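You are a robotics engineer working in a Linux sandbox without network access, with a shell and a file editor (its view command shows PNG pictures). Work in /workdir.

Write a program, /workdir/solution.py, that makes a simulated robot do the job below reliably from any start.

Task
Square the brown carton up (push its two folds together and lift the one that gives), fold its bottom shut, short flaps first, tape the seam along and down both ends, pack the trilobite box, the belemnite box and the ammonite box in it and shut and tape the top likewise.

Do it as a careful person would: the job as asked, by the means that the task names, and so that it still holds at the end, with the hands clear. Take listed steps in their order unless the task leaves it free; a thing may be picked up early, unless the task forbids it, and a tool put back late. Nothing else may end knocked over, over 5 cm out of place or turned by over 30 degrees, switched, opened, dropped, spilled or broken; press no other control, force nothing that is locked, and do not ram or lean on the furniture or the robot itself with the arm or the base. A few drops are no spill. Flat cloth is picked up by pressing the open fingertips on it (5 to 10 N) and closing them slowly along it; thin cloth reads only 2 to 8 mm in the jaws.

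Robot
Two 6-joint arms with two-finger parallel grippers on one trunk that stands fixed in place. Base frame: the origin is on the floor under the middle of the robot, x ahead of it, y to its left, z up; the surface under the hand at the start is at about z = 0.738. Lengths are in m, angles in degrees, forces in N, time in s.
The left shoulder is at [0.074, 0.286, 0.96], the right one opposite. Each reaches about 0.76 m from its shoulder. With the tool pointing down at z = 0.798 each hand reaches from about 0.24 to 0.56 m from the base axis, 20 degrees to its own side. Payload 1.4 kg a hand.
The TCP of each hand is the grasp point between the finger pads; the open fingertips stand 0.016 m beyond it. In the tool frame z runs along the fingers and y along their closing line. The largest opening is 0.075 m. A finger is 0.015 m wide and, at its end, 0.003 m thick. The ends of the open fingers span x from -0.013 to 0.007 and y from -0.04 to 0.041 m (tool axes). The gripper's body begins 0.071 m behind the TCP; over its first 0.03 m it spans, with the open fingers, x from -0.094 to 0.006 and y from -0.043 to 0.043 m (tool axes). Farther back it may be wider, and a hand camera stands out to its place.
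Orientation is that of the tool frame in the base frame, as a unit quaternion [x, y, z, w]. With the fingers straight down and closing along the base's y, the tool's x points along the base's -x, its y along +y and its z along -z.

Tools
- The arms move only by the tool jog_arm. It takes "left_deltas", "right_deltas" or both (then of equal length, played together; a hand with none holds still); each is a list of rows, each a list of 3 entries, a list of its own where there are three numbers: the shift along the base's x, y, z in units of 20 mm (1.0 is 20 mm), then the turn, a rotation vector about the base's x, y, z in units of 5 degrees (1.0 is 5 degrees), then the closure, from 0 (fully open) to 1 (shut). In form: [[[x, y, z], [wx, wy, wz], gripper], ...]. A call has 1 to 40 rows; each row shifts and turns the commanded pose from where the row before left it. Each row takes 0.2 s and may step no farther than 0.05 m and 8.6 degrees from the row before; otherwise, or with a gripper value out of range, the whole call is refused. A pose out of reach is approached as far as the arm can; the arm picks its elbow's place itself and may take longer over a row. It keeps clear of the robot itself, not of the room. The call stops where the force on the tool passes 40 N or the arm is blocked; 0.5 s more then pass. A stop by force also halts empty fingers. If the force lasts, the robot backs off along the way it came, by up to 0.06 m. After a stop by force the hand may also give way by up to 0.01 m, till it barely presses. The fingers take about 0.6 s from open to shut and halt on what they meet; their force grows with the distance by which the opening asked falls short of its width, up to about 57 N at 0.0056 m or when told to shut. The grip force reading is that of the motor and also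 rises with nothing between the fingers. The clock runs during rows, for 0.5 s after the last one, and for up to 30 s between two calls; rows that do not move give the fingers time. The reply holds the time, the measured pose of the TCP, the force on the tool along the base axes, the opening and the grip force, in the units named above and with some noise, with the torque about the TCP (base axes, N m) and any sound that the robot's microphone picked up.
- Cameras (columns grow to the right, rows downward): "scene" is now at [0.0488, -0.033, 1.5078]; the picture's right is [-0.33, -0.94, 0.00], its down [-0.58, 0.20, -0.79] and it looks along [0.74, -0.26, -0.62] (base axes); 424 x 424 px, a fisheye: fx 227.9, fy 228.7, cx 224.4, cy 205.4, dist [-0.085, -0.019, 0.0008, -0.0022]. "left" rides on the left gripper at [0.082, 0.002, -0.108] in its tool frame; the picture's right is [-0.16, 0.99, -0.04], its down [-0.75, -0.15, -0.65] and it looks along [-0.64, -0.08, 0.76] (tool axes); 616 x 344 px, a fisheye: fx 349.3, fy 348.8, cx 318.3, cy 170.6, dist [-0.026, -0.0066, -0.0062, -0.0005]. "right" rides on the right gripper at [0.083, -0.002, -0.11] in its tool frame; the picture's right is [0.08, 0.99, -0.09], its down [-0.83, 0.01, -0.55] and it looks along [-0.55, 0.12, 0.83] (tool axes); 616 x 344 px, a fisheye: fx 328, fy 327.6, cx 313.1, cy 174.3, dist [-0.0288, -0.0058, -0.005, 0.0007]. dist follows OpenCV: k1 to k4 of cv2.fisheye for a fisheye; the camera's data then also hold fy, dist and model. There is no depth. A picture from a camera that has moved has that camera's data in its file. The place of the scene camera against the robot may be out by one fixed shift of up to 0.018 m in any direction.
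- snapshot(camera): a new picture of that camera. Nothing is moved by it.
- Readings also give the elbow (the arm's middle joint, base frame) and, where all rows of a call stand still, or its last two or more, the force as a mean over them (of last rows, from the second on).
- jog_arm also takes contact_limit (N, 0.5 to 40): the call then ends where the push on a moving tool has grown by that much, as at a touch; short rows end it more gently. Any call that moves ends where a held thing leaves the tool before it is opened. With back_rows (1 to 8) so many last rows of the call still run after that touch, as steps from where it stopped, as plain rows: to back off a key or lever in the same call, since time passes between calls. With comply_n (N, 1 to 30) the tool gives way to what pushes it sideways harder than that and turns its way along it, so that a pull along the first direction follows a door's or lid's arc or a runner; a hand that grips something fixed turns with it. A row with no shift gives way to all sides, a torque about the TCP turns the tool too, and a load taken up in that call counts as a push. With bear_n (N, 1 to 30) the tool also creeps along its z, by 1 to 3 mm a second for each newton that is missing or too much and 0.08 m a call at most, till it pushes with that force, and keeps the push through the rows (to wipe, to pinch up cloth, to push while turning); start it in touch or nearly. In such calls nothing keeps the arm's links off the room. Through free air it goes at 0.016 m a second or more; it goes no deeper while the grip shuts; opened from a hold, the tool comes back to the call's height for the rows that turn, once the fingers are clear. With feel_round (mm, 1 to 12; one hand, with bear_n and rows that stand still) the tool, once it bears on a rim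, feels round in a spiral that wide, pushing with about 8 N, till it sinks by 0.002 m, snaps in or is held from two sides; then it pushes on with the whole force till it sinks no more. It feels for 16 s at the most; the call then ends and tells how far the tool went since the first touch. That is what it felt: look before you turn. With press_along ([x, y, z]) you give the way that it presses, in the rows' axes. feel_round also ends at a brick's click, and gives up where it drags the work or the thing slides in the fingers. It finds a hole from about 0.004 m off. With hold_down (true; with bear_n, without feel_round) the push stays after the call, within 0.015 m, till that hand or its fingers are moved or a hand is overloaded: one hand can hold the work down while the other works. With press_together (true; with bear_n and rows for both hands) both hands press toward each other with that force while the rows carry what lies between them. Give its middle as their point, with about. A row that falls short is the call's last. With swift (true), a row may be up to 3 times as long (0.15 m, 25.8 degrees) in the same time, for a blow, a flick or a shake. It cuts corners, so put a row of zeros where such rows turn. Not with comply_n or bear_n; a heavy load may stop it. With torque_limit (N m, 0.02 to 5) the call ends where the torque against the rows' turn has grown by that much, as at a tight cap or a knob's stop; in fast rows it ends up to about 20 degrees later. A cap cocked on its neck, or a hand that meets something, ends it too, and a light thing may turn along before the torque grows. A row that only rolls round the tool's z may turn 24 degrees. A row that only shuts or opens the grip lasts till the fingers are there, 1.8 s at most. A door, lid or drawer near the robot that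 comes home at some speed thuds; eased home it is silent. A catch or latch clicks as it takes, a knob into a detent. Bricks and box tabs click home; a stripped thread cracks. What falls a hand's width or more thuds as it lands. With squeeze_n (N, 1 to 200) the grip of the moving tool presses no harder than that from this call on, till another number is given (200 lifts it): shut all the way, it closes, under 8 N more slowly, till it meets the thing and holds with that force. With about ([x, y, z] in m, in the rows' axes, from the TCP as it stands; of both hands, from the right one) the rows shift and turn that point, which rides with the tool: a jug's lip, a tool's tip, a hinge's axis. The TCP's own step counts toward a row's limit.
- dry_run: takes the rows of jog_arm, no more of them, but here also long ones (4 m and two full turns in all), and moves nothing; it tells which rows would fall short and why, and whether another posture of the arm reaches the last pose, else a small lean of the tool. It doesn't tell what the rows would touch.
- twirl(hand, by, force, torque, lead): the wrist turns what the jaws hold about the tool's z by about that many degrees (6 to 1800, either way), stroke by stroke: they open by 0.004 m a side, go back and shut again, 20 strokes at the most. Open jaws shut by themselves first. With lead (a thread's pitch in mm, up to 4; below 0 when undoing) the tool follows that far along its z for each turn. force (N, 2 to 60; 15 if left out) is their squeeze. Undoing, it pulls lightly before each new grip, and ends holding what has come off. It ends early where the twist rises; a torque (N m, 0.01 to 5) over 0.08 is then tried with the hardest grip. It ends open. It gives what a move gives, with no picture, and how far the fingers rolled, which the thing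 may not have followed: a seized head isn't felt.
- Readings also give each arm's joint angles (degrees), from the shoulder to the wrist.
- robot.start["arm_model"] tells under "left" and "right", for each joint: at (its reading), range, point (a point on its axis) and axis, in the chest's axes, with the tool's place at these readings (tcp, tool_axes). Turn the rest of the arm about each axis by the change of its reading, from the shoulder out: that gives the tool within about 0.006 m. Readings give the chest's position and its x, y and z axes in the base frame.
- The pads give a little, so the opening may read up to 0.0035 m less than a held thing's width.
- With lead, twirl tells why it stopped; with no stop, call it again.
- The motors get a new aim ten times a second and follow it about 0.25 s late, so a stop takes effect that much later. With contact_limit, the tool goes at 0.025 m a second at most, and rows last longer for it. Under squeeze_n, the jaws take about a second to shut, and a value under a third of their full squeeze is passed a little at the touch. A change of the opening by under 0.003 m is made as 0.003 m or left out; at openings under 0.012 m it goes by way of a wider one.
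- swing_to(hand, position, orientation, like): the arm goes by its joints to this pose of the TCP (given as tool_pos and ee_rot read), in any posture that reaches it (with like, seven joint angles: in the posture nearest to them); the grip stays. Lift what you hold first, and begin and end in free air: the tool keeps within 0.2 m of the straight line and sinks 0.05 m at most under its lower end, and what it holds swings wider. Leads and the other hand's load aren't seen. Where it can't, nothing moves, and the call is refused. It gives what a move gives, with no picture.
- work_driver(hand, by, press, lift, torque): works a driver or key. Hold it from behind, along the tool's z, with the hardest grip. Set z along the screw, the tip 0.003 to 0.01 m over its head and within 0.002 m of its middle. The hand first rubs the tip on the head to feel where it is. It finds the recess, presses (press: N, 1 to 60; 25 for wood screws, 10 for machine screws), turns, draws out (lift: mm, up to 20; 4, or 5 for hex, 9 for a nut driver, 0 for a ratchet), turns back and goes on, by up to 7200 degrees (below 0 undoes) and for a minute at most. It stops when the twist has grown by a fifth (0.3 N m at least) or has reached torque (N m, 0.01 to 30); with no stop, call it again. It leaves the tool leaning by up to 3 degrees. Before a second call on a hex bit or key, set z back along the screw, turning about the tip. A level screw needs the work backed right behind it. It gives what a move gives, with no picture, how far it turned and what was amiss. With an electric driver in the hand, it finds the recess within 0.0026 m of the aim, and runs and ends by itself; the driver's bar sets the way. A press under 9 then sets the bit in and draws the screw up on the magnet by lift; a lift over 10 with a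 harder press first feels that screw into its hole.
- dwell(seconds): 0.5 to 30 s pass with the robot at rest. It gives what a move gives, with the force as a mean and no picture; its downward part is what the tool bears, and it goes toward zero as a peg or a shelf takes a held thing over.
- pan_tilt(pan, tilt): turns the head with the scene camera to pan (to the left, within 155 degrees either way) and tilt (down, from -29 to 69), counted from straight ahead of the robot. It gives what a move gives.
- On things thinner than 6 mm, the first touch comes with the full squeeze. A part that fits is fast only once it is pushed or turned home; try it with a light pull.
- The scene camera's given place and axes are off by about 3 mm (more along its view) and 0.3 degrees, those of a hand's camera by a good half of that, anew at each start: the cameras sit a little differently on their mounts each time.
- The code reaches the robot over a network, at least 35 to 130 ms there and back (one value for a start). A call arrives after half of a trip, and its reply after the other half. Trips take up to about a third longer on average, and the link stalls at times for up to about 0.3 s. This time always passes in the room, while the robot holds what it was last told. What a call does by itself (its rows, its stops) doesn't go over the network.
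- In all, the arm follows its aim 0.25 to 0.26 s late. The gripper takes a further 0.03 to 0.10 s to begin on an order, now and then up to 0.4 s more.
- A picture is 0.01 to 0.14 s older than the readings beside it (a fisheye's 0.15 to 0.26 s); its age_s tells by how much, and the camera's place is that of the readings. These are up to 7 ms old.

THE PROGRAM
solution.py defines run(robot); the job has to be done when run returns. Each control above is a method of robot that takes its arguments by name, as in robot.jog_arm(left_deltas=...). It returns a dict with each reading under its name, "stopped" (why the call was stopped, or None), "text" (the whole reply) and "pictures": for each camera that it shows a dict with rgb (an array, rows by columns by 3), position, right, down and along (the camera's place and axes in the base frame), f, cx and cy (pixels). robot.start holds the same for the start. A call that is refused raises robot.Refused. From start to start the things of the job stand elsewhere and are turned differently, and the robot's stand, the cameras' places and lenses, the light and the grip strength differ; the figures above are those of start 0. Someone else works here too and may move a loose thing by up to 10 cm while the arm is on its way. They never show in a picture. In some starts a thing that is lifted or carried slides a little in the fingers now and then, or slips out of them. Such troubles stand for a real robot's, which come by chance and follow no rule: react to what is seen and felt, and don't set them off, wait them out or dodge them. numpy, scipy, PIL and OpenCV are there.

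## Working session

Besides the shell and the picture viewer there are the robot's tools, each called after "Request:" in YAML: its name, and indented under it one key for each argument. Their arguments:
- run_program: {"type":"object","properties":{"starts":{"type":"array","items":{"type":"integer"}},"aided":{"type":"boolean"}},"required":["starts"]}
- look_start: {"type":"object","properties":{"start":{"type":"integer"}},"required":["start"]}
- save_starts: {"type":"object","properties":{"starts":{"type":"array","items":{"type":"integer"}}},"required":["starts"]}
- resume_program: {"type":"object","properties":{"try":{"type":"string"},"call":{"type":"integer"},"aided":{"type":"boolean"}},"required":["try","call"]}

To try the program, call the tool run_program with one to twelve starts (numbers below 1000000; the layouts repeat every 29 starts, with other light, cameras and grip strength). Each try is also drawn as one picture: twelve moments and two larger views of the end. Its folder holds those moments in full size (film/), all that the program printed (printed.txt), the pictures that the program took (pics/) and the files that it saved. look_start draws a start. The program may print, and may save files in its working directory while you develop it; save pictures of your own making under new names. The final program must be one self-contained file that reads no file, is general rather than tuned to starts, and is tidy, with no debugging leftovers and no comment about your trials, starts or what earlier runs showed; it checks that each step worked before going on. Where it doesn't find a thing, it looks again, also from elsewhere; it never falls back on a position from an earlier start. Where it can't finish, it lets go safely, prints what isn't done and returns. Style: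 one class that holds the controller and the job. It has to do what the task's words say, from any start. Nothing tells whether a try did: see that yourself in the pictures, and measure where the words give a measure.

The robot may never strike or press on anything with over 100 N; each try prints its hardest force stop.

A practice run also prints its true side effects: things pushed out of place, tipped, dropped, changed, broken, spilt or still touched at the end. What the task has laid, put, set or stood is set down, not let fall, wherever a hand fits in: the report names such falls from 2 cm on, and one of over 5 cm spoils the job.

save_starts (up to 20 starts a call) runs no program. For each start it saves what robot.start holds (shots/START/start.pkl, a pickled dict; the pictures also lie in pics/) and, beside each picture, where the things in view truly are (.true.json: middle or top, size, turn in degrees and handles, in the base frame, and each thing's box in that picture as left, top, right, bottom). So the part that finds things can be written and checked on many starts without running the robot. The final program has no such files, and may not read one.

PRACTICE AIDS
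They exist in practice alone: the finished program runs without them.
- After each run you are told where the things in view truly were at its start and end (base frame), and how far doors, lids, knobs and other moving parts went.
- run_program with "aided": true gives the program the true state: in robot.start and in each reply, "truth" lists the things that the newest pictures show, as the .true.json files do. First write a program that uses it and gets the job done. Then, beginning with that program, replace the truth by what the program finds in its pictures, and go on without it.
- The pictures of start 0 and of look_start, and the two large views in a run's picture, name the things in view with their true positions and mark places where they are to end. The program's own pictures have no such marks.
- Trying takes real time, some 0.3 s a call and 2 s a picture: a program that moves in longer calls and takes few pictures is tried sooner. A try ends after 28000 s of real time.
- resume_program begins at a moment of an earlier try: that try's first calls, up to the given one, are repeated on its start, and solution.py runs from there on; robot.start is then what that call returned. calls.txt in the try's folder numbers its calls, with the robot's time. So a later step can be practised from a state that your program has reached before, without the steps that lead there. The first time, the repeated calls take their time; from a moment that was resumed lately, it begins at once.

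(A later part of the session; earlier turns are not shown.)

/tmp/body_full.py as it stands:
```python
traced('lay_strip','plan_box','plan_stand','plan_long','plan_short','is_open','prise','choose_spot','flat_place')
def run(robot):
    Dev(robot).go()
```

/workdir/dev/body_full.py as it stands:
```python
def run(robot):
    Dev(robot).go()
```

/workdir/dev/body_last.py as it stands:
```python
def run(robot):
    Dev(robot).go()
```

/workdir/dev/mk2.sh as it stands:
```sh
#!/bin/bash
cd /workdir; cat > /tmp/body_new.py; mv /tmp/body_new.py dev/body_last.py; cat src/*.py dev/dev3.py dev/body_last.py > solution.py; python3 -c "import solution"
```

View /tmp/a.png

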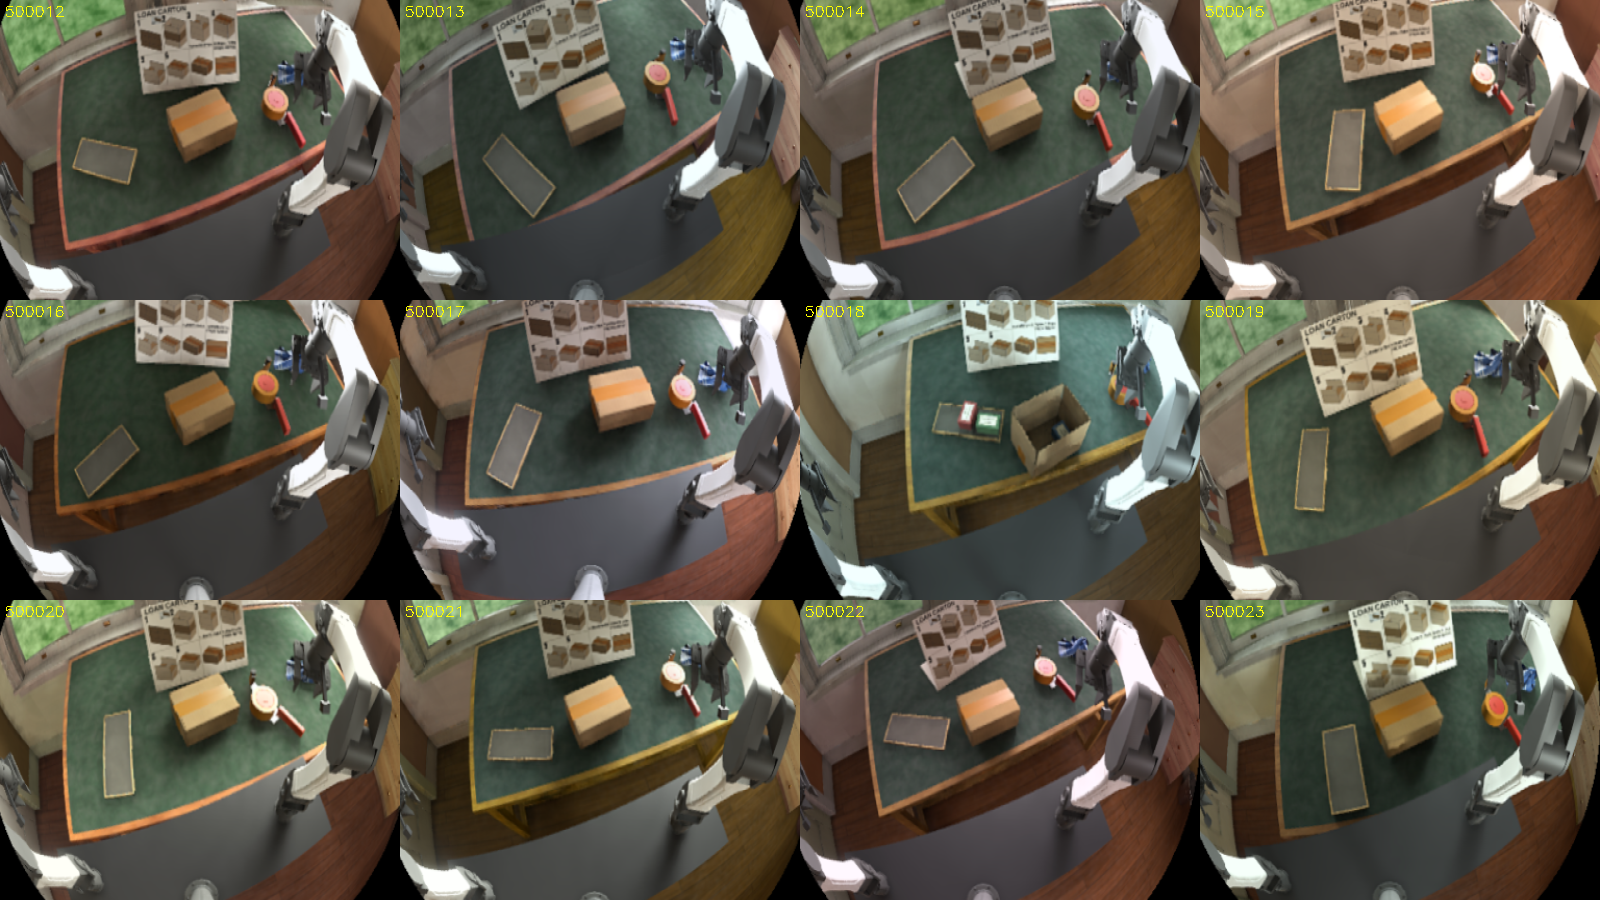

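```bash
cd /workdir && python3 dev/wrap.py; dev/mk2.sh < dev/body_full.py && echo ok; cat dev/sum
```

```text
ok
#!/usr/bin/env python3
"""sum [n | run numbers] : a few lines for each of the last n runs"""
import sys,glob,re,collections,numpy as np
R=sorted(glob.glob('/workdir/runs/*_start*')); a=sys.argv[1:] or ['1']
R=R[-int(a[0]):] if len(a[0])<3 else [r for r in R if r.split('/')[-1][:3] in a]
for D in R:
    try: L=open(D+'/log.txt').read().splitlines()
    except OSError: print(D[14:],open(D+'/printed.txt').read()[-300:]); continue
    step='';out=[];E=[];marks=[];n=0;near={};c=collections.Counter();t=0
    for l in L:
        m=re.match(r'(\d+) t(\d+) (\S+)',l)
        if m: n,t,w=int(m[1]),m[2],m[3]
        if l.startswith('=='): step=l.split()[1]; marks.append(l.split()[-1])
        m=re.search(r'seen.*moved (\d+).*q(\S+) ?(err\[(-?\d+),(-?\d+)\](\S+))?',l)
        if m:
            if m[3] and (m[6]!='nan' or int(step)>2): E.append((int(m[4]),int(m[5])))
            if float(m[2])<.6 or int(m[1])>25 and step!='7' or step!='7' and m[3] and (m[6]!='nan' or int(step)>2) and np.hypot(*E[-1])>13: out.append(f'{n}:seen mv{m[1]} q{m[2]} {m[3] or ""}')
        if 'STOP' in l: out.append(f'{n}:{w} '+l[l.index('STOP'):][:70])
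        if 'out of reach' in l and w!='jaws<let_go': out.append(f'{n}:{w} reach')
        if 'thud' in l: out.append(f'{n}:thud')
        if l.startswith('TROUBLE'): out.append(l[-260:])
        if l.startswith('!') and l.split()[2:3]==['False']: c[step+l.split()[1]+'F']+=1
        if l.startswith('! lay_strip'): c['strips']+=1
        if l.startswith('! plan_box'): c['picks']+=1
        if l.startswith('! plan_stand'): c['stands']+=1
        if l.startswith('! plan_short'): c['shorts']+=1
        if l.startswith('! plan_long'): c['longs']+=1
        if 'travel<flank' in l: c['flanks']+=1
        if l.startswith('  note [') and 'is_taped' in w:
            v=eval(l[7:]); out+=['tape%d/%.2f'%(len(v),sorted(v+[9,9])[1])]*(len(v)<14 or sorted(v)[1]<.33)
        for k,v in re.findall(r"'(\w:[^']*)': (-\d+)",l):
            if int(v)<-8 and 'pick_up' not in w and not('put_down' in w and 'board' in k): near[w.split('<')[-1][:7]+k[:5]]=v
    norm=dict(**{'7is_openF':1},strips=4,stands=2,shorts=4,longs=4)
    print(D[14:],f'L{int(D.split("start")[1])%29} t{t}','['+' '.join(marks[2:])+']','err',np.median(E,0) if E else '',*[f'{k}={v}' for k,v in c.items() if norm.get(k)!=v],*[k+v for k,v in near.items()])
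    if out: print('    '+'; '.join(out if len(out)<14 else out[:11]+['...']+out[-2:]))
```

Request:
run_program:
  starts: [500024,500025,500026,500027,500028,500029,500030,500031,500032,500033,500034,500035]

```text
start 500024: the program ran to its end; ended at 945 s after 516 calls; force stops 0; side effects: none; picture: runs/123_start500024/film.png
truly, at the start (base frame, m): brown carton middle [0.322, -0.213, 0.744], turned -88.0 degrees; trilobite box middle [0.426, -0.037, 0.769], turned 37.0 degrees; brown carton inside top [0.283, -0.214, 0.815], turned -88.0 degrees; belemnite box middle [0.347, -0.005, 0.769], turned 65.0 degrees; ammonite box middle [0.281, 0.032, 0.769], turned -108.0 degrees; brown carton left wall middle [0.321, -0.182, 0.75], turned to 2.0 degrees (shut 90.0, open 0.0); loan board middle [0.347, -0.005, 0.748], turned -112.0 degrees; brown carton left bottom flap middle [0.244, -0.185, 0.75], turned to 0.0 degrees (shut 90.0, open 0.0); brown carton front bottom flap middle [0.241, -0.215, 0.744], turned to 0.0 degrees (shut 90.0, open 0.0); brown carton back wall middle [0.327, -0.352, 0.752], turned to 178.0 degrees (shut 90.0, open 0.0); brown carton left top flap middle [0.399, -0.18, 0.75], turned to 0.0 degrees (shut 90.0, open 0.0); brown carton front top flap middle [0.404, -0.21, 0.744], turned to 0.0 degrees (shut 90.0, open 0.0); brown carton back bottom flap middle [0.246, -0.355, 0.752], turned to 0.0 degrees (shut 90.0, open 0.0); brown carton back top flap middle [0.408, -0.35, 0.752], turned to 0.0 degrees (shut 90.0, open 0.0); carton leaflet middle [0.638, -0.354, 0.875], turned -109.0 degrees; red tape gun middle [0.284, -0.607, 0.771], turned -14.0 degrees
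truly, at the end (base frame, m): brown carton middle [0.483, -0.264, 0.789], turned -87.0 degrees; trilobite box middle [0.425, -0.205, 0.768], turned -174.0 degrees; brown carton inside top [0.411, -0.268, 0.75], turned -87.0 degrees; belemnite box middle [0.438, -0.337, 0.768], turned -176.0 degrees; ammonite box middle [0.433, -0.268, 0.764], turned 4.0 degrees; brown carton right top flap middle [0.413, -0.336, 0.831], turned to 90.0 degrees (shut 90.0, open 0.0); brown carton back top flap middle [0.375, -0.275, 0.835], turned to 90.3 degrees (shut 90.0, open 0.0); brown carton right wall middle [0.416, -0.372, 0.789], turned to 87.8 degrees (shut 90.0, open 0.0); brown carton back wall middle [0.339, -0.276, 0.789], turned to 92.2 degrees (shut 90.0, open 0.0); red tape gun middle [0.285, -0.61, 0.771], turned -13.0 degrees; brown carton front top flap middle [0.447, -0.266, 0.835], turned to 90.3 degrees (shut 90.0, open 0.0); brown carton back bottom flap middle [0.375, -0.275, 0.744], turned to 90.0 degrees (shut 90.0, open 0.0); brown carton left top flap middle [0.409, -0.204, 0.831], turned to 90.0 degrees (shut 90.0, open 0.0); brown carton front bottom flap middle [0.447, -0.266, 0.744], turned to 90.0 degrees (shut 90.0, open 0.0); brown carton left wall middle [0.406, -0.168, 0.789], turned to 87.8 degrees (shut 90.0, open 0.0); brown carton left bottom flap middle [0.409, -0.204, 0.747], turned to 89.7 degrees (shut 90.0, open 0.0)
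truly, parts that move: brown carton left wall turns from 90 (shut) to 0 (open) degrees: 2 at the start, 2 to 135 on the way, 87.8 at the end; brown carton left bottom flap turns from 90 (shut) to 0 (open) degrees: 0 at the start, 0 to 108.3 on the way, 89.7 at the end; brown carton front bottom flap turns from 90 (shut) to 0 (open) degrees: 0 at the start, -0.6 to 90.4 on the way, 90 at the end; brown carton back wall turns from 90 (shut) to 0 (open) degrees: 178 at the start, 45 to 178 on the way, 92.2 at the end; brown carton left top flap turns from 90 (shut) to 0 (open) degrees: 0 at the start, 0 to 112.5 on the way, 90 at the end; brown carton front top flap turns from 90 (shut) to 0 (open) degrees: 0 at the start, -1.5 to 90.4 on the way, 90.3 at the end; brown carton back bottom flap turns from 90 (shut) to 0 (open) degrees: 0 at the start, -6 to 90.4 on the way, 90 at the end; brown carton back top flap turns from 90 (shut) to 0 (open) degrees: 0 at the start, -7.8 to 90.4 on the way, 90.3 at the end

start 500025: the program ran to its end; ended at 949 s after 520 calls; force stops 0; side effects: none; picture: runs/123_start500025/film.png
truly, at the start (base frame, m): brown carton middle [0.446, -0.199, 0.737], turned -116.0 degrees; trilobite box middle [0.294, 0.064, 0.763], turned -103.0 degrees; brown carton inside top [0.41, -0.182, 0.809], turned -116.0 degrees; belemnite box middle [0.387, 0.063, 0.763], turned 100.0 degrees; ammonite box middle [0.455, 0.067, 0.763], turned 98.0 degrees; brown carton front bottom flap middle [0.372, -0.164, 0.737], turned to 0.0 degrees (shut 90.0, open 0.0); brown carton left bottom flap middle [0.389, -0.138, 0.743], turned to 0.0 degrees (shut 90.0, open 0.0); brown carton back bottom flap middle [0.311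, -0.29, 0.746], turned to 0.0 degrees (shut 90.0, open 0.0); brown carton left wall middle [0.459, -0.172, 0.743], turned to 2.0 degrees (shut 90.0, open 0.0); brown carton back wall middle [0.384, -0.325, 0.746], turned to 178.0 degrees (shut 90.0, open 0.0); brown carton right bottom flap middle [0.301, -0.318, 0.739], turned to -0.0 degrees (shut 90.0, open 0.0); brown carton left top flap middle [0.528, -0.206, 0.743], turned to 0.0 degrees (shut 90.0, open 0.0); brown carton front top flap middle [0.519, -0.235, 0.737], turned to 0.0 degrees (shut 90.0, open 0.0); brown carton back top flap middle [0.457, -0.361, 0.746], turned to 0.0 degrees (shut 90.0, open 0.0); loan board middle [0.376, 0.062, 0.741], turned 94.0 degrees; carton leaflet middle [0.738, -0.342, 0.868], turned -95.0 degrees
truly, at the end (base frame, m): brown carton middle [0.535, -0.189, 0.782], turned -85.0 degrees; ammonite box middle [0.484, -0.194, 0.758], turned 5.0 degrees; brown carton right top flap middle [0.469, -0.264, 0.824], turned to 90.0 degrees (shut 90.0, open 0.0); red tape gun middle [0.394, -0.621, 0.764], turned -19.0 degrees; brown carton right wall middle [0.473, -0.299, 0.782], turned to 87.4 degrees (shut 90.0, open 0.0); brown carton back top flap middle [0.429, -0.204, 0.828], turned to 90.3 degrees (shut 90.0, open 0.0); brown carton back wall middle [0.393, -0.208, 0.782], turned to 92.6 degrees (shut 90.0, open 0.0); brown carton front top flap middle [0.5, -0.192, 0.828], turned to 90.3 degrees (shut 90.0, open 0.0); brown carton left top flap middle [0.46, -0.132, 0.824], turned to 90.0 degrees (shut 90.0, open 0.0)
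truly, parts that move: brown carton front bottom flap turns from 90 (shut) to 0 (open) degrees: 0 at the start, 0 to 90.4 on the way, 90 at the end; brown carton left bottom flap turns from 90 (shut) to 0 (open) degrees: 0 at the start, 0 to 108.8 on the way, 89.7 at the end; brown carton back bottom flap turns from 90 (shut) to 0 (open) degrees: 0 at the start, -7.2 to 90.4 on the way, 90 at the end; brown carton left wall turns from 90 (shut) to 0 (open) degrees: 2 at the start, 2 to 135 on the way, 87.4 at the end; brown carton back wall turns from 90 (shut) to 0 (open) degrees: 178 at the start, 45 to 178 on the way, 92.6 at the end; brown carton right bottom flap turns from 90 (shut) to 0 (open) degrees: -0 at the start, -0 to 115.2 on the way, 89.7 at the end; brown carton left top flap turns from 90 (shut) to 0 (open) degrees: 0 at the start, 0 to 109.7 on the way, 90 at the end; brown carton front top flap turns from 90 (shut) to 0 (open) degrees: 0 at the start, -4.2 to 90.4 on the way, 90.3 at the end

start 500026: the program ran to its end; ended at 1083 s after 618 calls; force stops 0; side effects: none; picture: runs/123_start500026/film.png
truly, at the start (base frame, m): brown carton middle [0.375, -0.118, 0.742], turned -67.0 degrees; trilobite box middle [0.467, 0.108, 0.769], turned 96.0 degrees; brown carton inside top [0.339, -0.133, 0.814], turned -67.0 degrees; belemnite box middle [0.4, 0.119, 0.769], turned 92.0 degrees; ammonite box middle [0.32, 0.118, 0.769], turned 94.0 degrees; loan board middle [0.398, 0.111, 0.747], turned -87.0 degrees; brown carton left bottom flap middle [0.292, -0.12, 0.749], turned to 0.0 degrees (shut 90.0, open 0.0); brown carton front bottom flap middle [0.3, -0.149, 0.742], turned to 0.0 degrees (shut 90.0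, open 0.0); brown carton left wall middle [0.364, -0.09, 0.749], turned to 2.0 degrees (shut 90.0, open 0.0); brown carton back bottom flap middle [0.354, -0.278, 0.751], turned to 0.0 degrees (shut 90.0, open 0.0); brown carton back wall middle [0.429, -0.247, 0.751], turned to 178.0 degrees (shut 90.0, open 0.0); brown carton left top flap middle [0.435, -0.06, 0.749], turned to 0.0 degrees (shut 90.0, open 0.0); brown carton front top flap middle [0.451, -0.087, 0.742], turned to 0.0 degrees (shut 90.0, open 0.0); brown carton back top flap middle [0.504, -0.216, 0.751], turned to 0.0 degrees (shut 90.0, open 0.0); red tape gun middle [0.401, -0.507, 0.77], turned 23.0 degrees
truly, at the end (base frame, m): brown carton middle [0.527, -0.195, 0.788], turned -85.0 degrees; belemnite box middle [0.482, -0.266, 0.767], turned 2.0 degrees; ammonite box middle [0.474, -0.205, 0.763], turned -177.0 degrees; red tape gun middle [0.406, -0.506, 0.77], turned 23.0 degrees; brown carton right top flap middle [0.46, -0.271, 0.83], turned to 90.0 degrees (shut 90.0, open 0.0); brown carton right wall middle [0.464, -0.306, 0.788], turned to 87.4 degrees (shut 90.0, open 0.0); brown carton back top flap middle [0.42, -0.211, 0.833], turned to 90.3 degrees (shut 90.0, open 0.0); brown carton back wall middle [0.384, -0.214, 0.788], turned to 92.6 degrees (shut 90.0, open 0.0); brown carton front top flap middle [0.491, -0.198, 0.833], turned to 90.3 degrees (shut 90.0, open 0.0); brown carton back bottom flap middle [0.42, -0.211, 0.742], turned to 90.0 degrees (shut 90.0, open 0.0); brown carton left top flap middle [0.451, -0.139, 0.83], turned to 90.0 degrees (shut 90.0, open 0.0); loan board middle [0.397, 0.111, 0.747], turned -87.0 degrees; brown carton left wall middle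 [0.446, -0.103, 0.788], turned to 87.4 degrees (shut 90.0, open 0.0)
truly, parts that move: brown carton left bottom flap turns from 90 (shut) to 0 (open) degrees: 0 at the start, 0 to 111.7 on the way, 89.7 at the end; brown carton front bottom flap turns from 90 (shut) to 0 (open) degrees: 0 at the start, 0 to 90.4 on the way, 90 at the end; brown carton left wall turns from 90 (shut) to 0 (open) degrees: 2 at the start, 2 to 135 on the way, 87.4 at the end; brown carton back bottom flap turns from 90 (shut) to 0 (open) degrees: 0 at the start, -12.5 to 90.4 on the way, 90 at the end; brown carton back wall turns from 90 (shut) to 0 (open) degrees: 178 at the start, 45 to 178 on the way, 92.6 at the end; brown carton left top flap turns from 90 (shut) to 0 (open) degrees: 0 at the start, 0 to 112.4 on the way, 90 at the end; brown carton front top flap turns from 90 (shut) to 0 (open) degrees: 0 at the start, -3.5 to 90.4 on the way, 90.3 at the end; brown carton back top flap turns from 90 (shut) to 0 (open) degrees: 0 at the start, -9.4 to 90.4 on the way, 90.3 at the end

start 500027: the program ran to its end; ended at 993 s after 563 calls; force stops 0; side effects: none; picture: runs/123_start500027/film.png
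truly, at the start (base frame, m): brown carton middle [0.378, -0.141, 0.745], turned -99.0 degrees; trilobite box middle [0.44, 0.089, 0.77], turned -65.0 degrees; brown carton inside top [0.339, -0.135, 0.817], turned -99.0 degrees; belemnite box middle [0.504, 0.022, 0.77], turned 59.0 degrees; ammonite box middle [0.366, 0.152, 0.77], turned 28.0 degrees; brown carton left bottom flap middle [0.306, -0.1, 0.752], turned to 0.0 degrees (shut 90.0, open 0.0); brown carton front bottom flap middle [0.297, -0.129, 0.745], turned to 0.0 degrees (shut 90.0, open 0.0); brown carton left wall middle [0.382, -0.112, 0.752], turned to 2.0 degrees (shut 90.0, open 0.0); brown carton back bottom flap middle [0.277, -0.267, 0.754], turned to 0.0 degrees (shut 90.0, open 0.0); brown carton left top flap middle [0.459, -0.123, 0.752], turned to 0.0 degrees (shut 90.0, open 0.0); brown carton back wall middle [0.357, -0.28, 0.754], turned to 178.0 degrees (shut 90.0, open 0.0); brown carton front top flap middle [0.458, -0.153, 0.745], turned to 0.0 degrees (shut 90.0, open 0.0); loan board middle [0.43, 0.089, 0.749], turned 50.0 degrees; brown carton back top flap middle [0.437, -0.292, 0.754], turned to 0.0 degrees (shut 90.0, open 0.0)
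truly, at the end (base frame, m): brown carton middle [0.532, -0.198, 0.791], turned -83.0 degrees; ammonite box middle [0.48, -0.209, 0.766], turned -173.0 degrees; brown carton right top flap middle [0.468, -0.274, 0.833], turned to 90.0 degrees (shut 90.0, open 0.0); red tape gun middle [0.45, -0.527, 0.772], turned -18.0 degrees; brown carton right wall middle [0.473, -0.309, 0.791], turned to 88.8 degrees (shut 90.0, open 0.0); brown carton back top flap middle [0.425, -0.214, 0.836], turned to 90.3 degrees (shut 90.0, open 0.0); brown carton back wall middle [0.39, -0.218, 0.791], turned to 91.2 degrees (shut 90.0, open 0.0); brown carton right bottom flap middle [0.468, -0.274, 0.749], turned to 89.7 degrees (shut 90.0, open 0.0); brown carton front top flap middle [0.497, -0.202, 0.836], turned to 90.3 degrees (shut 90.0, open 0.0); brown carton back bottom flap middle [0.425, -0.214, 0.745], turned to 90.0 degrees (shut 90.0, open 0.0); brown carton left top flap middle [0.454, -0.142, 0.833], turned to 90.0 degrees (shut 90.0, open 0.0); brown carton front bottom flap middle [0.497, -0.202, 0.745], turned to 90.0 degrees (shut 90.0, open 0.0); brown carton left wall middle [0.449, -0.107, 0.791], turned to 88.8 degrees (shut 90.0, open 0.0)
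truly, parts that move: brown carton left bottom flap turns from 90 (shut) to 0 (open) degrees: 0 at the start, 0 to 110 on the way, 89.7 at the end; brown carton front bottom flap turns from 90 (shut) to 0 (open) degrees: 0 at the start, -0.4 to 90.4 on the way, 90 at the end; brown carton left wall turns from 90 (shut) to 0 (open) degrees: 2 at the start, 2 to 135 on the way, 88.8 at the end; brown carton back bottom flap turns from 90 (shut) to 0 (open) degrees: 0 at the start, -5.3 to 90.4 on the way, 90 at the end; brown carton left top flap turns from 90 (shut) to 0 (open) degrees: 0 at the start, 0 to 108.5 on the way, 90 at the end; brown carton back wall turns from 90 (shut) to 0 (open) degrees: 178 at the start, 45 to 178 on the way, 91.2 at the end; brown carton front top flap turns from 90 (shut) to 0 (open) degrees: 0 at the start, -2.9 to 90.4 on the way, 90.3 at the end; brown carton back top flap turns from 90 (shut) to 0 (open) degrees: 0 at the start, -9.2 to 90.4 on the way, 90.3 at the end

start 500028: the program ran to its end; ended at 1047 s after 564 calls; force stops 0; side effects: none; picture: runs/123_start500028/film.png
truly, at the start (base frame, m): brown carton middle [0.409, -0.191, 0.743], turned -77.0 degrees; trilobite box middle [0.61, 0.071, 0.767], turned -76.0 degrees; brown carton inside top [0.37, -0.2, 0.814], turned -77.0 degrees; belemnite box middle [0.465, 0.027, 0.767], turned -174.0 degrees; ammonite box middle [0.545, 0.059, 0.767], turned 107.0 degrees; brown carton left bottom flap middle [0.327, -0.179, 0.749], turned to 0.0 degrees (shut 90.0, open 0.0); brown carton front bottom flap middle [0.33, -0.21, 0.743], turned to 0.0 degrees (shut 90.0, open 0.0); brown carton left wall middle [0.402, -0.162, 0.749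], turned to 2.0 degrees (shut 90.0, open 0.0); loan board middle [0.545, 0.059, 0.747], turned -69.0 degrees; brown carton back bottom flap middle [0.362, -0.346, 0.752], turned to 0.0 degrees (shut 90.0, open 0.0); brown carton left top flap middle [0.477, -0.144, 0.749], turned to 0.0 degrees (shut 90.0, open 0.0); brown carton front top flap middle [0.488, -0.172, 0.743], turned to 0.0 degrees (shut 90.0, open 0.0); brown carton back wall middle [0.441, -0.327, 0.752], turned to 178.0 degrees (shut 90.0, open 0.0); brown carton back top flap middle [0.52, -0.309, 0.752], turned to 0.0 degrees (shut 90.0, open 0.0)
truly, at the end (base frame, m): brown carton middle [0.531, -0.21, 0.788], turned -83.0 degrees; ammonite box middle [0.478, -0.22, 0.763], turned -173.0 degrees; brown carton right top flap middle [0.467, -0.286, 0.83], turned to 90.0 degrees (shut 90.0, open 0.0); brown carton back top flap middle [0.424, -0.226, 0.834], turned to 90.3 degrees (shut 90.0, open 0.0); brown carton right wall middle [0.472, -0.321, 0.788], turned to 88.6 degrees (shut 90.0, open 0.0); brown carton back wall middle [0.388, -0.23, 0.788], turned to 91.4 degrees (shut 90.0, open 0.0); red tape gun middle [0.435, -0.602, 0.77], turned -10.0 degrees; brown carton front top flap middle [0.495, -0.214, 0.834], turned to 90.3 degrees (shut 90.0, open 0.0); brown carton left top flap middle [0.452, -0.154, 0.83], turned to 90.0 degrees (shut 90.0, open 0.0); brown carton left wall middle [0.447, -0.119, 0.788], turned to 88.6 degrees (shut 90.0, open 0.0)
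truly, parts that move: brown carton left bottom flap turns from 90 (shut) to 0 (open) degrees: 0 at the start, 0 to 111.5 on the way, 89.7 at the end; brown carton front bottom flap turns from 90 (shut) to 0 (open) degrees: 0 at the start, 0 to 90.4 on the way, 90 at the end; brown carton left wall turns from 90 (shut) to 0 (open) degrees: 2 at the start, 2 to 135 on the way, 88.6 at the end; brown carton back bottom flap turns from 90 (shut) to 0 (open) degrees: 0 at the start, -10.9 to 90.4 on the way, 90 at the end; brown carton left top flap turns from 90 (shut) to 0 (open) degrees: 0 at the start, 0 to 112.4 on the way, 90 at the end; brown carton front top flap turns from 90 (shut) to 0 (open) degrees: 0 at the start, -2.7 to 90.4 on the way, 90.3 at the end; brown carton back wall turns from 90 (shut) to 0 (open) degrees: 178 at the start, 45 to 178 on the way, 91.4 at the end; brown carton back top flap turns from 90 (shut) to 0 (open) degrees: 0 at the start, -9.1 to 90.4 on the way, 90.3 at the end

start 500029: the program ran to its end; ended at 967 s after 543 calls; force stops 0; side effects: none; picture: runs/123_start500029/film.png
truly, at the start (base frame, m): trilobite box middle [0.287, 0.093, 0.76], turned -77.0 degrees; brown carton inside top [0.379, -0.094, 0.806], turned -110.0 degrees; belemnite box middle [0.367, 0.122, 0.76], turned -37.0 degrees; ammonite box middle [0.451, 0.127, 0.76], turned -83.0 degrees; brown carton back wall middle [0.368, -0.239, 0.743], turned to 178.0 degrees (shut 90.0, open 0.0); brown carton front bottom flap middle [0.34, -0.08, 0.735], turned to 0.0 degrees (shut 90.0, open 0.0); brown carton back bottom flap middle [0.291, -0.211, 0.743], turned to 0.0 degrees (shut 90.0, open 0.0); brown carton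 left wall middle [0.426, -0.08, 0.741], turned to 2.0 degrees (shut 90.0, open 0.0); brown carton left bottom flap middle [0.354, -0.053, 0.741], turned to 0.0 degrees (shut 90.0, open 0.0); brown carton front top flap middle [0.492, -0.136, 0.735], turned to 0.0 degrees (shut 90.0, open 0.0); brown carton back top flap middle [0.444, -0.267, 0.743], turned to 0.0 degrees (shut 90.0, open 0.0); brown carton left top flap middle [0.499, -0.106, 0.741], turned to 0.0 degrees (shut 90.0, open 0.0); loan board middle [0.373, 0.118, 0.739], turned 104.0 degrees; carton leaflet middle [0.766, -0.17, 0.866], turned -82.0 degrees; red tape gun middle [0.495, -0.502, 0.762], turned 8.0 degrees
truly, at the end (base frame, m): brown carton middle [0.529, -0.184, 0.78], turned -83.0 degrees; ammonite box middle [0.479, -0.194, 0.755], turned -173.0 degrees; brown carton right top flap middle [0.465, -0.261, 0.822], turned to 90.0 degrees (shut 90.0, open 0.0); brown carton right wall middle [0.471, -0.296, 0.78], turned to 87.6 degrees (shut 90.0, open 0.0); brown carton back top flap middle [0.423, -0.202, 0.826], turned to 90.3 degrees (shut 90.0, open 0.0); red tape gun middle [0.493, -0.497, 0.762], turned 8.0 degrees; brown carton back wall middle [0.388, -0.206, 0.78], turned to 92.4 degrees (shut 90.0, open 0.0); brown carton front top flap middle [0.494, -0.188, 0.826], turned to 90.3 degrees (shut 90.0, open 0.0); brown carton left top flap middle [0.452, -0.129, 0.822], turned to 90.0 degrees (shut 90.0, open 0.0); loan board middle [0.373, 0.118, 0.739], turned 104.0 degrees
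truly, parts that move: brown carton back wall turns from 90 (shut) to 0 (open) degrees: 178 at the start, 45 to 178 on the way, 92.4 at the end; brown carton front bottom flap turns from 90 (shut) to 0 (open) degrees: 0 at the start, -0.3 to 90.4 on the way, 90 at the end; brown carton back bottom flap turns from 90 (shut) to 0 (open) degrees: 0 at the start, -12.7 to 90.4 on the way, 90 at the end; brown carton left wall turns from 90 (shut) to 0 (open) degrees: 2 at the start, 2 to 135 on the way, 87.6 at the end; brown carton left bottom flap turns from 90 (shut) to 0 (open) degrees: 0 at the start, 0 to 113.3 on the way, 89.7 at the end; brown carton front top flap turns from 90 (shut) to 0 (open) degrees: 0 at the start, -2.3 to 90.4 on the way, 90.3 at the end; brown carton back top flap turns from 90 (shut) to 0 (open) degrees: 0 at the start, -8.8 to 90.4 on the way, 90.3 at the end; brown carton left top flap turns from 90 (shut) to 0 (open) degrees: 0 at the start, 0 to 113.5 on the way, 90 at the end

start 500030: the program ran to its end; ended at 1061 s after 595 calls; force stops 1, the hardest at 40 N; side effects: none; picture: runs/123_start500030/film.png
truly, at the start (base frame, m): brown carton middle [0.499, -0.235, 0.747], turned -108.0 degrees; trilobite box middle [0.531, -0.029, 0.773], turned 16.0 degrees; brown carton inside top [0.461, -0.223, 0.819], turned -108.0 degrees; belemnite box middle [0.628, -0.05, 0.773], turned 108.0 degrees; ammonite box middle [0.451, -0.056, 0.773], turned -70.0 degrees; brown carton front bottom flap middle [0.421, -0.211, 0.747], turned to 0.0 degrees (shut 90.0, open 0.0); brown carton left bottom flap middle [0.434, -0.183, 0.754], turned to 0.0 degrees (shut 90.0, open 0.0); brown carton back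 bottom flap middle [0.378, -0.344, 0.756], turned to 0.0 degrees (shut 90.0, open 0.0); brown carton right bottom flap middle [0.373, -0.374, 0.75], turned to -0.0 degrees (shut 90.0, open 0.0); brown carton left wall middle [0.508, -0.207, 0.754], turned to 2.0 degrees (shut 90.0, open 0.0); brown carton back wall middle [0.456, -0.369, 0.756], turned to 178.0 degrees (shut 90.0, open 0.0); loan board middle [0.537, -0.045, 0.752], turned 91.0 degrees; brown carton left top flap middle [0.581, -0.23, 0.754], turned to 0.0 degrees (shut 90.0, open 0.0); brown carton front top flap middle [0.576, -0.26, 0.747], turned to 0.0 degrees (shut 90.0, open 0.0); brown carton back top flap middle [0.533, -0.393, 0.756], turned to 0.0 degrees (shut 90.0, open 0.0)
truly, at the end (base frame, m): brown carton middle [0.539, -0.247, 0.793], turned -87.0 degrees; belemnite box middle [0.486, -0.316, 0.772], turned -177.0 degrees; ammonite box middle [0.485, -0.255, 0.768], turned -177.0 degrees; brown carton right top flap middle [0.469, -0.321, 0.835], turned to 90.0 degrees (shut 90.0, open 0.0); brown carton back top flap middle [0.431, -0.26, 0.838], turned to 90.3 degrees (shut 90.0, open 0.0); brown carton right wall middle [0.473, -0.356, 0.793], turned to 87.3 degrees (shut 90.0, open 0.0); brown carton back wall middle [0.396, -0.262, 0.793], turned to 92.7 degrees (shut 90.0, open 0.0); brown carton front top flap middle [0.503, -0.249, 0.838], turned to 90.3 degrees (shut 90.0, open 0.0); brown carton back bottom flap middle [0.431, -0.26, 0.747], turned to 90.0 degrees (shut 90.0, open 0.0); brown carton left top flap middle [0.465, -0.188, 0.835], turned to 90.0 degrees (shut 90.0, open 0.0); red tape gun middle [0.47, -0.661, 0.774], turned -4.0 degrees; brown carton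 left wall middle [0.462, -0.153, 0.793], turned to 87.3 degrees (shut 90.0, open 0.0)
truly, parts that move: brown carton front bottom flap turns from 90 (shut) to 0 (open) degrees: 0 at the start, -1.1 to 90.4 on the way, 90 at the end; brown carton left bottom flap turns from 90 (shut) to 0 (open) degrees: 0 at the start, 0 to 110.7 on the way, 89.7 at the end; brown carton back bottom flap turns from 90 (shut) to 0 (open) degrees: 0 at the start, -8.2 to 90.4 on the way, 90 at the end; brown carton right bottom flap turns from 90 (shut) to 0 (open) degrees: -0 at the start, -0 to 117.3 on the way, 89.7 at the end; brown carton left wall turns from 90 (shut) to 0 (open) degrees: 2 at the start, 2 to 135 on the way, 87.3 at the end; brown carton back wall turns from 90 (shut) to 0 (open) degrees: 178 at the start, 45 to 178 on the way, 92.7 at the end; brown carton left top flap turns from 90 (shut) to 0 (open) degrees: 0 at the start, 0 to 108.1 on the way, 90 at the end; brown carton front top flap turns from 90 (shut) to 0 (open) degrees: 0 at the start, -1.5 to 90.4 on the way, 90.3 at the end

start 500031: the program ran to its end; ended at 1082 s after 599 calls; force stops 0; side effects: none; picture: runs/123_start500031/film.png
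truly, at the start (base frame, m): brown carton middle [0.389, -0.067, 0.736], turned -70.0 degrees; trilobite box middle [0.534, 0.29, 0.761], turned -26.0 degrees; brown carton inside top [0.352, -0.081, 0.808], turned -70.0 degrees; belemnite box middle [0.507, 0.12, 0.761], turned 46.0 degrees; ammonite box middle [0.51, 0.222, 0.761], turned -8.0 degrees; brown carton left bottom flap middle [0.306, -0.065, 0.743], turned to 0.0 degrees (shut 90.0, open 0.0); brown carton front bottom flap middle [0.312, -0.095, 0.736], turned to 0.0 degrees (shut 90.0, open 0.0); brown carton left wall middle [0.379, -0.039, 0.743], turned to 2.0 degrees (shut 90.0, open 0.0); brown carton left top flap middle [0.451, -0.012, 0.743], turned to 0.0 degrees (shut 90.0, open 0.0); brown carton back bottom flap middle [0.36, -0.226, 0.745], turned to 0.0 degrees (shut 90.0, open 0.0); brown carton front top flap middle [0.465, -0.039, 0.736], turned to 0.0 degrees (shut 90.0, open 0.0); loan board middle [0.517, 0.202, 0.74], turned -11.0 degrees; brown carton back wall middle [0.437, -0.199, 0.745], turned to 178.0 degrees (shut 90.0, open 0.0); brown carton back top flap middle [0.513, -0.171, 0.745], turned to 0.0 degrees (shut 90.0, open 0.0)
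truly, at the end (base frame, m): brown carton middle [0.533, -0.189, 0.782], turned -84.0 degrees; ammonite box middle [0.485, -0.201, 0.757], turned 7.0 degrees; brown carton right top flap middle [0.468, -0.265, 0.824], turned to 90.0 degrees (shut 90.0, open 0.0); brown carton right wall middle [0.473, -0.3, 0.782], turned to 88.0 degrees (shut 90.0, open 0.0); red tape gun middle [0.482, -0.421, 0.763], turned -1.0 degrees; brown carton back top flap middle [0.426, -0.205, 0.827], turned to 90.3 degrees (shut 90.0, open 0.0); brown carton back wall middle [0.391, -0.209, 0.782], turned to 92.0 degrees (shut 90.0, open 0.0); brown carton front top flap middle [0.498, -0.193, 0.827], turned to 90.3 degrees (shut 90.0, open 0.0); brown carton left top flap middle [0.456, -0.133, 0.824], turned to 90.0 degrees (shut 90.0, open 0.0); loan board middle [0.517, 0.202, 0.74], turned -11.0 degrees
truly, parts that move: brown carton left bottom flap turns from 90 (shut) to 0 (open) degrees: 0 at the start, 0 to 110.9 on the way, 89.7 at the end; brown carton front bottom flap turns from 90 (shut) to 0 (open) degrees: 0 at the start, 0 to 90.3 on the way, 90 at the end; brown carton left wall turns from 90 (shut) to 0 (open) degrees: 2 at the start, 2 to 135 on the way, 88 at the end; brown carton left top flap turns from 90 (shut) to 0 (open) degrees: 0 at the start, 0 to 110.2 on the way, 90 at the end; brown carton back bottom flap turns from 90 (shut) to 0 (open) degrees: 0 at the start, -5.3 to 90.4 on the way, 90 at the end; brown carton front top flap turns from 90 (shut) to 0 (open) degrees: 0 at the start, -3.8 to 90.4 on the way, 90.3 at the end; brown carton back wall turns from 90 (shut) to 0 (open) degrees: 178 at the start, 45 to 178 on the way, 92 at the end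; brown carton back top flap turns from 90 (shut) to 0 (open) degrees: 0 at the start, -7.2 to 90.4 on the way, 90.3 at the end

start 500032: the program ran to its end; ended at 1631 s after 726 calls; force stops 0; side effects: none; picture: runs/123_start500032/film.png
truly, at the start (base frame, m): brown carton middle [0.478, -0.094, 0.733], turned -100.0 degrees; trilobite box middle [0.365, 0.268, 0.758], turned -177.0 degrees; brown carton inside top [0.439, -0.087, 0.805], turned -100.0 degrees; belemnite box middle [0.361, 0.184, 0.758], turned -160.0 degrees; ammonite box middle [0.376, 0.111, 0.758], turned 24.0 degrees; brown carton back bottom flap middle [0.374, -0.218, 0.742], turned to 0.0 degrees (shut 90.0, open 0.0); loan board middle [0.369, 0.174, 0.737], turned -174.0 degrees; brown carton front bottom flap middle [0.398, -0.08, 0.733], turned to 0.0 degrees (shut 90.0, open 0.0); brown carton left bottom flap middle [0.407, -0.051, 0.739], turned to 0.0 degrees (shut 90.0, open 0.0); brown carton back wall middle [0.454, -0.232, 0.742], turned to 178.0 degrees (shut 90.0, open 0.0); brown carton left wall middle [0.483, -0.064, 0.739], turned to 2.0 degrees (shut 90.0, open 0.0); brown carton back top flap middle [0.534, -0.246, 0.742], turned to 0.0 degrees (shut 90.0, open 0.0); brown carton front top flap middle [0.558, -0.108, 0.733], turned to 0.0 degrees (shut 90.0, open 0.0); brown carton left top flap middle [0.559, -0.077, 0.739], turned to 0.0 degrees (shut 90.0, open 0.0); red tape gun middle [0.422, -0.466, 0.76], turned -24.0 degrees; carton leaflet middle [0.759, -0.246, 0.864], turned -97.0 degrees
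truly, at the end (base frame, m): brown carton middle [0.383, -0.237, 0.779], turned 116.0 degrees; trilobite box middle [0.414, 0.024, 0.77], turned 165.0 degrees; brown carton inside top [0.447, -0.205, 0.739], turned 116.0 degrees; belemnite box middle [0.361, 0.184, 0.758], turned -160.0 degrees; ammonite box middle [0.376, 0.111, 0.758], turned 24.0 degrees; brown carton front top flap middle [0.383, -0.236, 0.86], turned to 1.0 degrees (shut 90.0, open 0.0); brown carton left top flap middle [0.491, -0.295, 0.856], turned to 0.0 degrees (shut 90.0, open 0.0); red tape gun middle [0.4, -0.616, 0.76], turned 30.0 degrees; brown carton left wall middle [0.491, -0.295, 0.779], turned to 88.0 degrees (shut 90.0, open 0.0); brown carton left bottom flap middle [0.474, -0.263, 0.737], turned to 89.9 degrees (shut 90.0, open 0.0); brown carton right top flap middle [0.402, -0.112, 0.856], turned to 0.7 degrees (shut 90.0, open 0.0); brown carton back top flap middle [0.509, -0.17, 0.86], turned to 1.2 degrees (shut 90.0, open 0.0); loan board middle [0.369, 0.174, 0.737], turned -174.0 degrees; brown carton right wall middle [0.402, -0.112, 0.779], turned to 88.0 degrees (shut 90.0, open 0.0); brown carton back wall middle [0.51, -0.17, 0.779], turned to 92.0 degrees (shut 90.0, open 0.0); brown carton back bottom flap middle [0.478, -0.185, 0.733], turned to 90.3 degrees (shut 90.0, open 0.0)
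truly, parts that move: brown carton back bottom flap turns from 90 (shut) to 0 (open) degrees: 0 at the start, -3.6 to 90.4 on the way, 90.3 at the end; brown carton front bottom flap turns from 90 (shut) to 0 (open) degrees: 0 at the start, 0 to 90.4 on the way, 90.3 at the end; brown carton left bottom flap turns from 90 (shut) to 0 (open) degrees: 0 at the start, 0 to 110.1 on the way, 89.9 at the end; brown carton back wall turns from 90 (shut) to 0 (open) degrees: 178 at the start, 45 to 178 on the way, 92 at the end; brown carton left wall turns from 90 (shut) to 0 (open) degrees: 2 at the start, 2 to 135 on the way, 88 at the end; brown carton back top flap turns from 90 (shut) to 0 (open) degrees: 0 at the start, -4.5 to 5.3 on the way, 1.2 at the end; brown carton front top flap turns from 90 (shut) to 0 (open) degrees: 0 at the start, -2.5 to 2.6 on the way, 1 at the end; brown carton left top flap turns from 90 (shut) to 0 (open) degrees: 0 at the start, 0 to 0 on the way, 0 at the end
Stopped: the trilobite box can't be packed. Not done: packing the trilobite box, packing the belemnite box, packing the ammonite box, folding the top, taping the top from one end, taping the top from the other end, putting the tape gun back.

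start 500033: the program ran to its end; ended at 1088 s after 594 calls; force stops 0; side effects: none; picture: runs/123_start500033/film.png
truly, at the start (base frame, m): brown carton middle [0.465, -0.236, 0.74], turned -115.0 degrees; trilobite box middle [0.422, -0.025, 0.763], turned 166.0 degrees; brown carton inside top [0.429, -0.219, 0.812], turned -115.0 degrees; belemnite box middle [0.59, -0.066, 0.763], turned -103.0 degrees; ammonite box middle [0.508, -0.037, 0.763], turned -103.0 degrees; brown carton back bottom flap middle [0.333, -0.329, 0.749], turned to 0.0 degrees (shut 90.0, open 0.0); brown carton back wall middle [0.407, -0.363, 0.749], turned to 178.0 degrees (shut 90.0, open 0.0); brown carton right bottom flap middle [0.324, -0.358, 0.743], turned to -0.0 degrees (shut 90.0, open 0.0); brown carton front bottom flap middle [0.391, -0.202, 0.74], turned to 0.0 degrees (shut 90.0, open 0.0); brown carton left bottom flap middle [0.407, -0.176, 0.747], turned to 0.0 degrees (shut 90.0, open 0.0); brown carton left wall middle [0.478, -0.208, 0.747], turned to 2.0 degrees (shut 90.0, open 0.0); brown carton back top flap middle [0.481, -0.397, 0.749], turned to 0.0 degrees (shut 90.0, open 0.0); brown carton front top flap middle [0.539, -0.269, 0.74], turned to 0.0 degrees (shut 90.0, open 0.0); brown carton left top flap middle [0.548, -0.24, 0.747], turned to 0.0 degrees (shut 90.0, open 0.0); loan board middle [0.501, -0.047, 0.745], turned 75.0 degrees; red tape gun middle [0.447, -0.665, 0.768], turned -5.0 degrees
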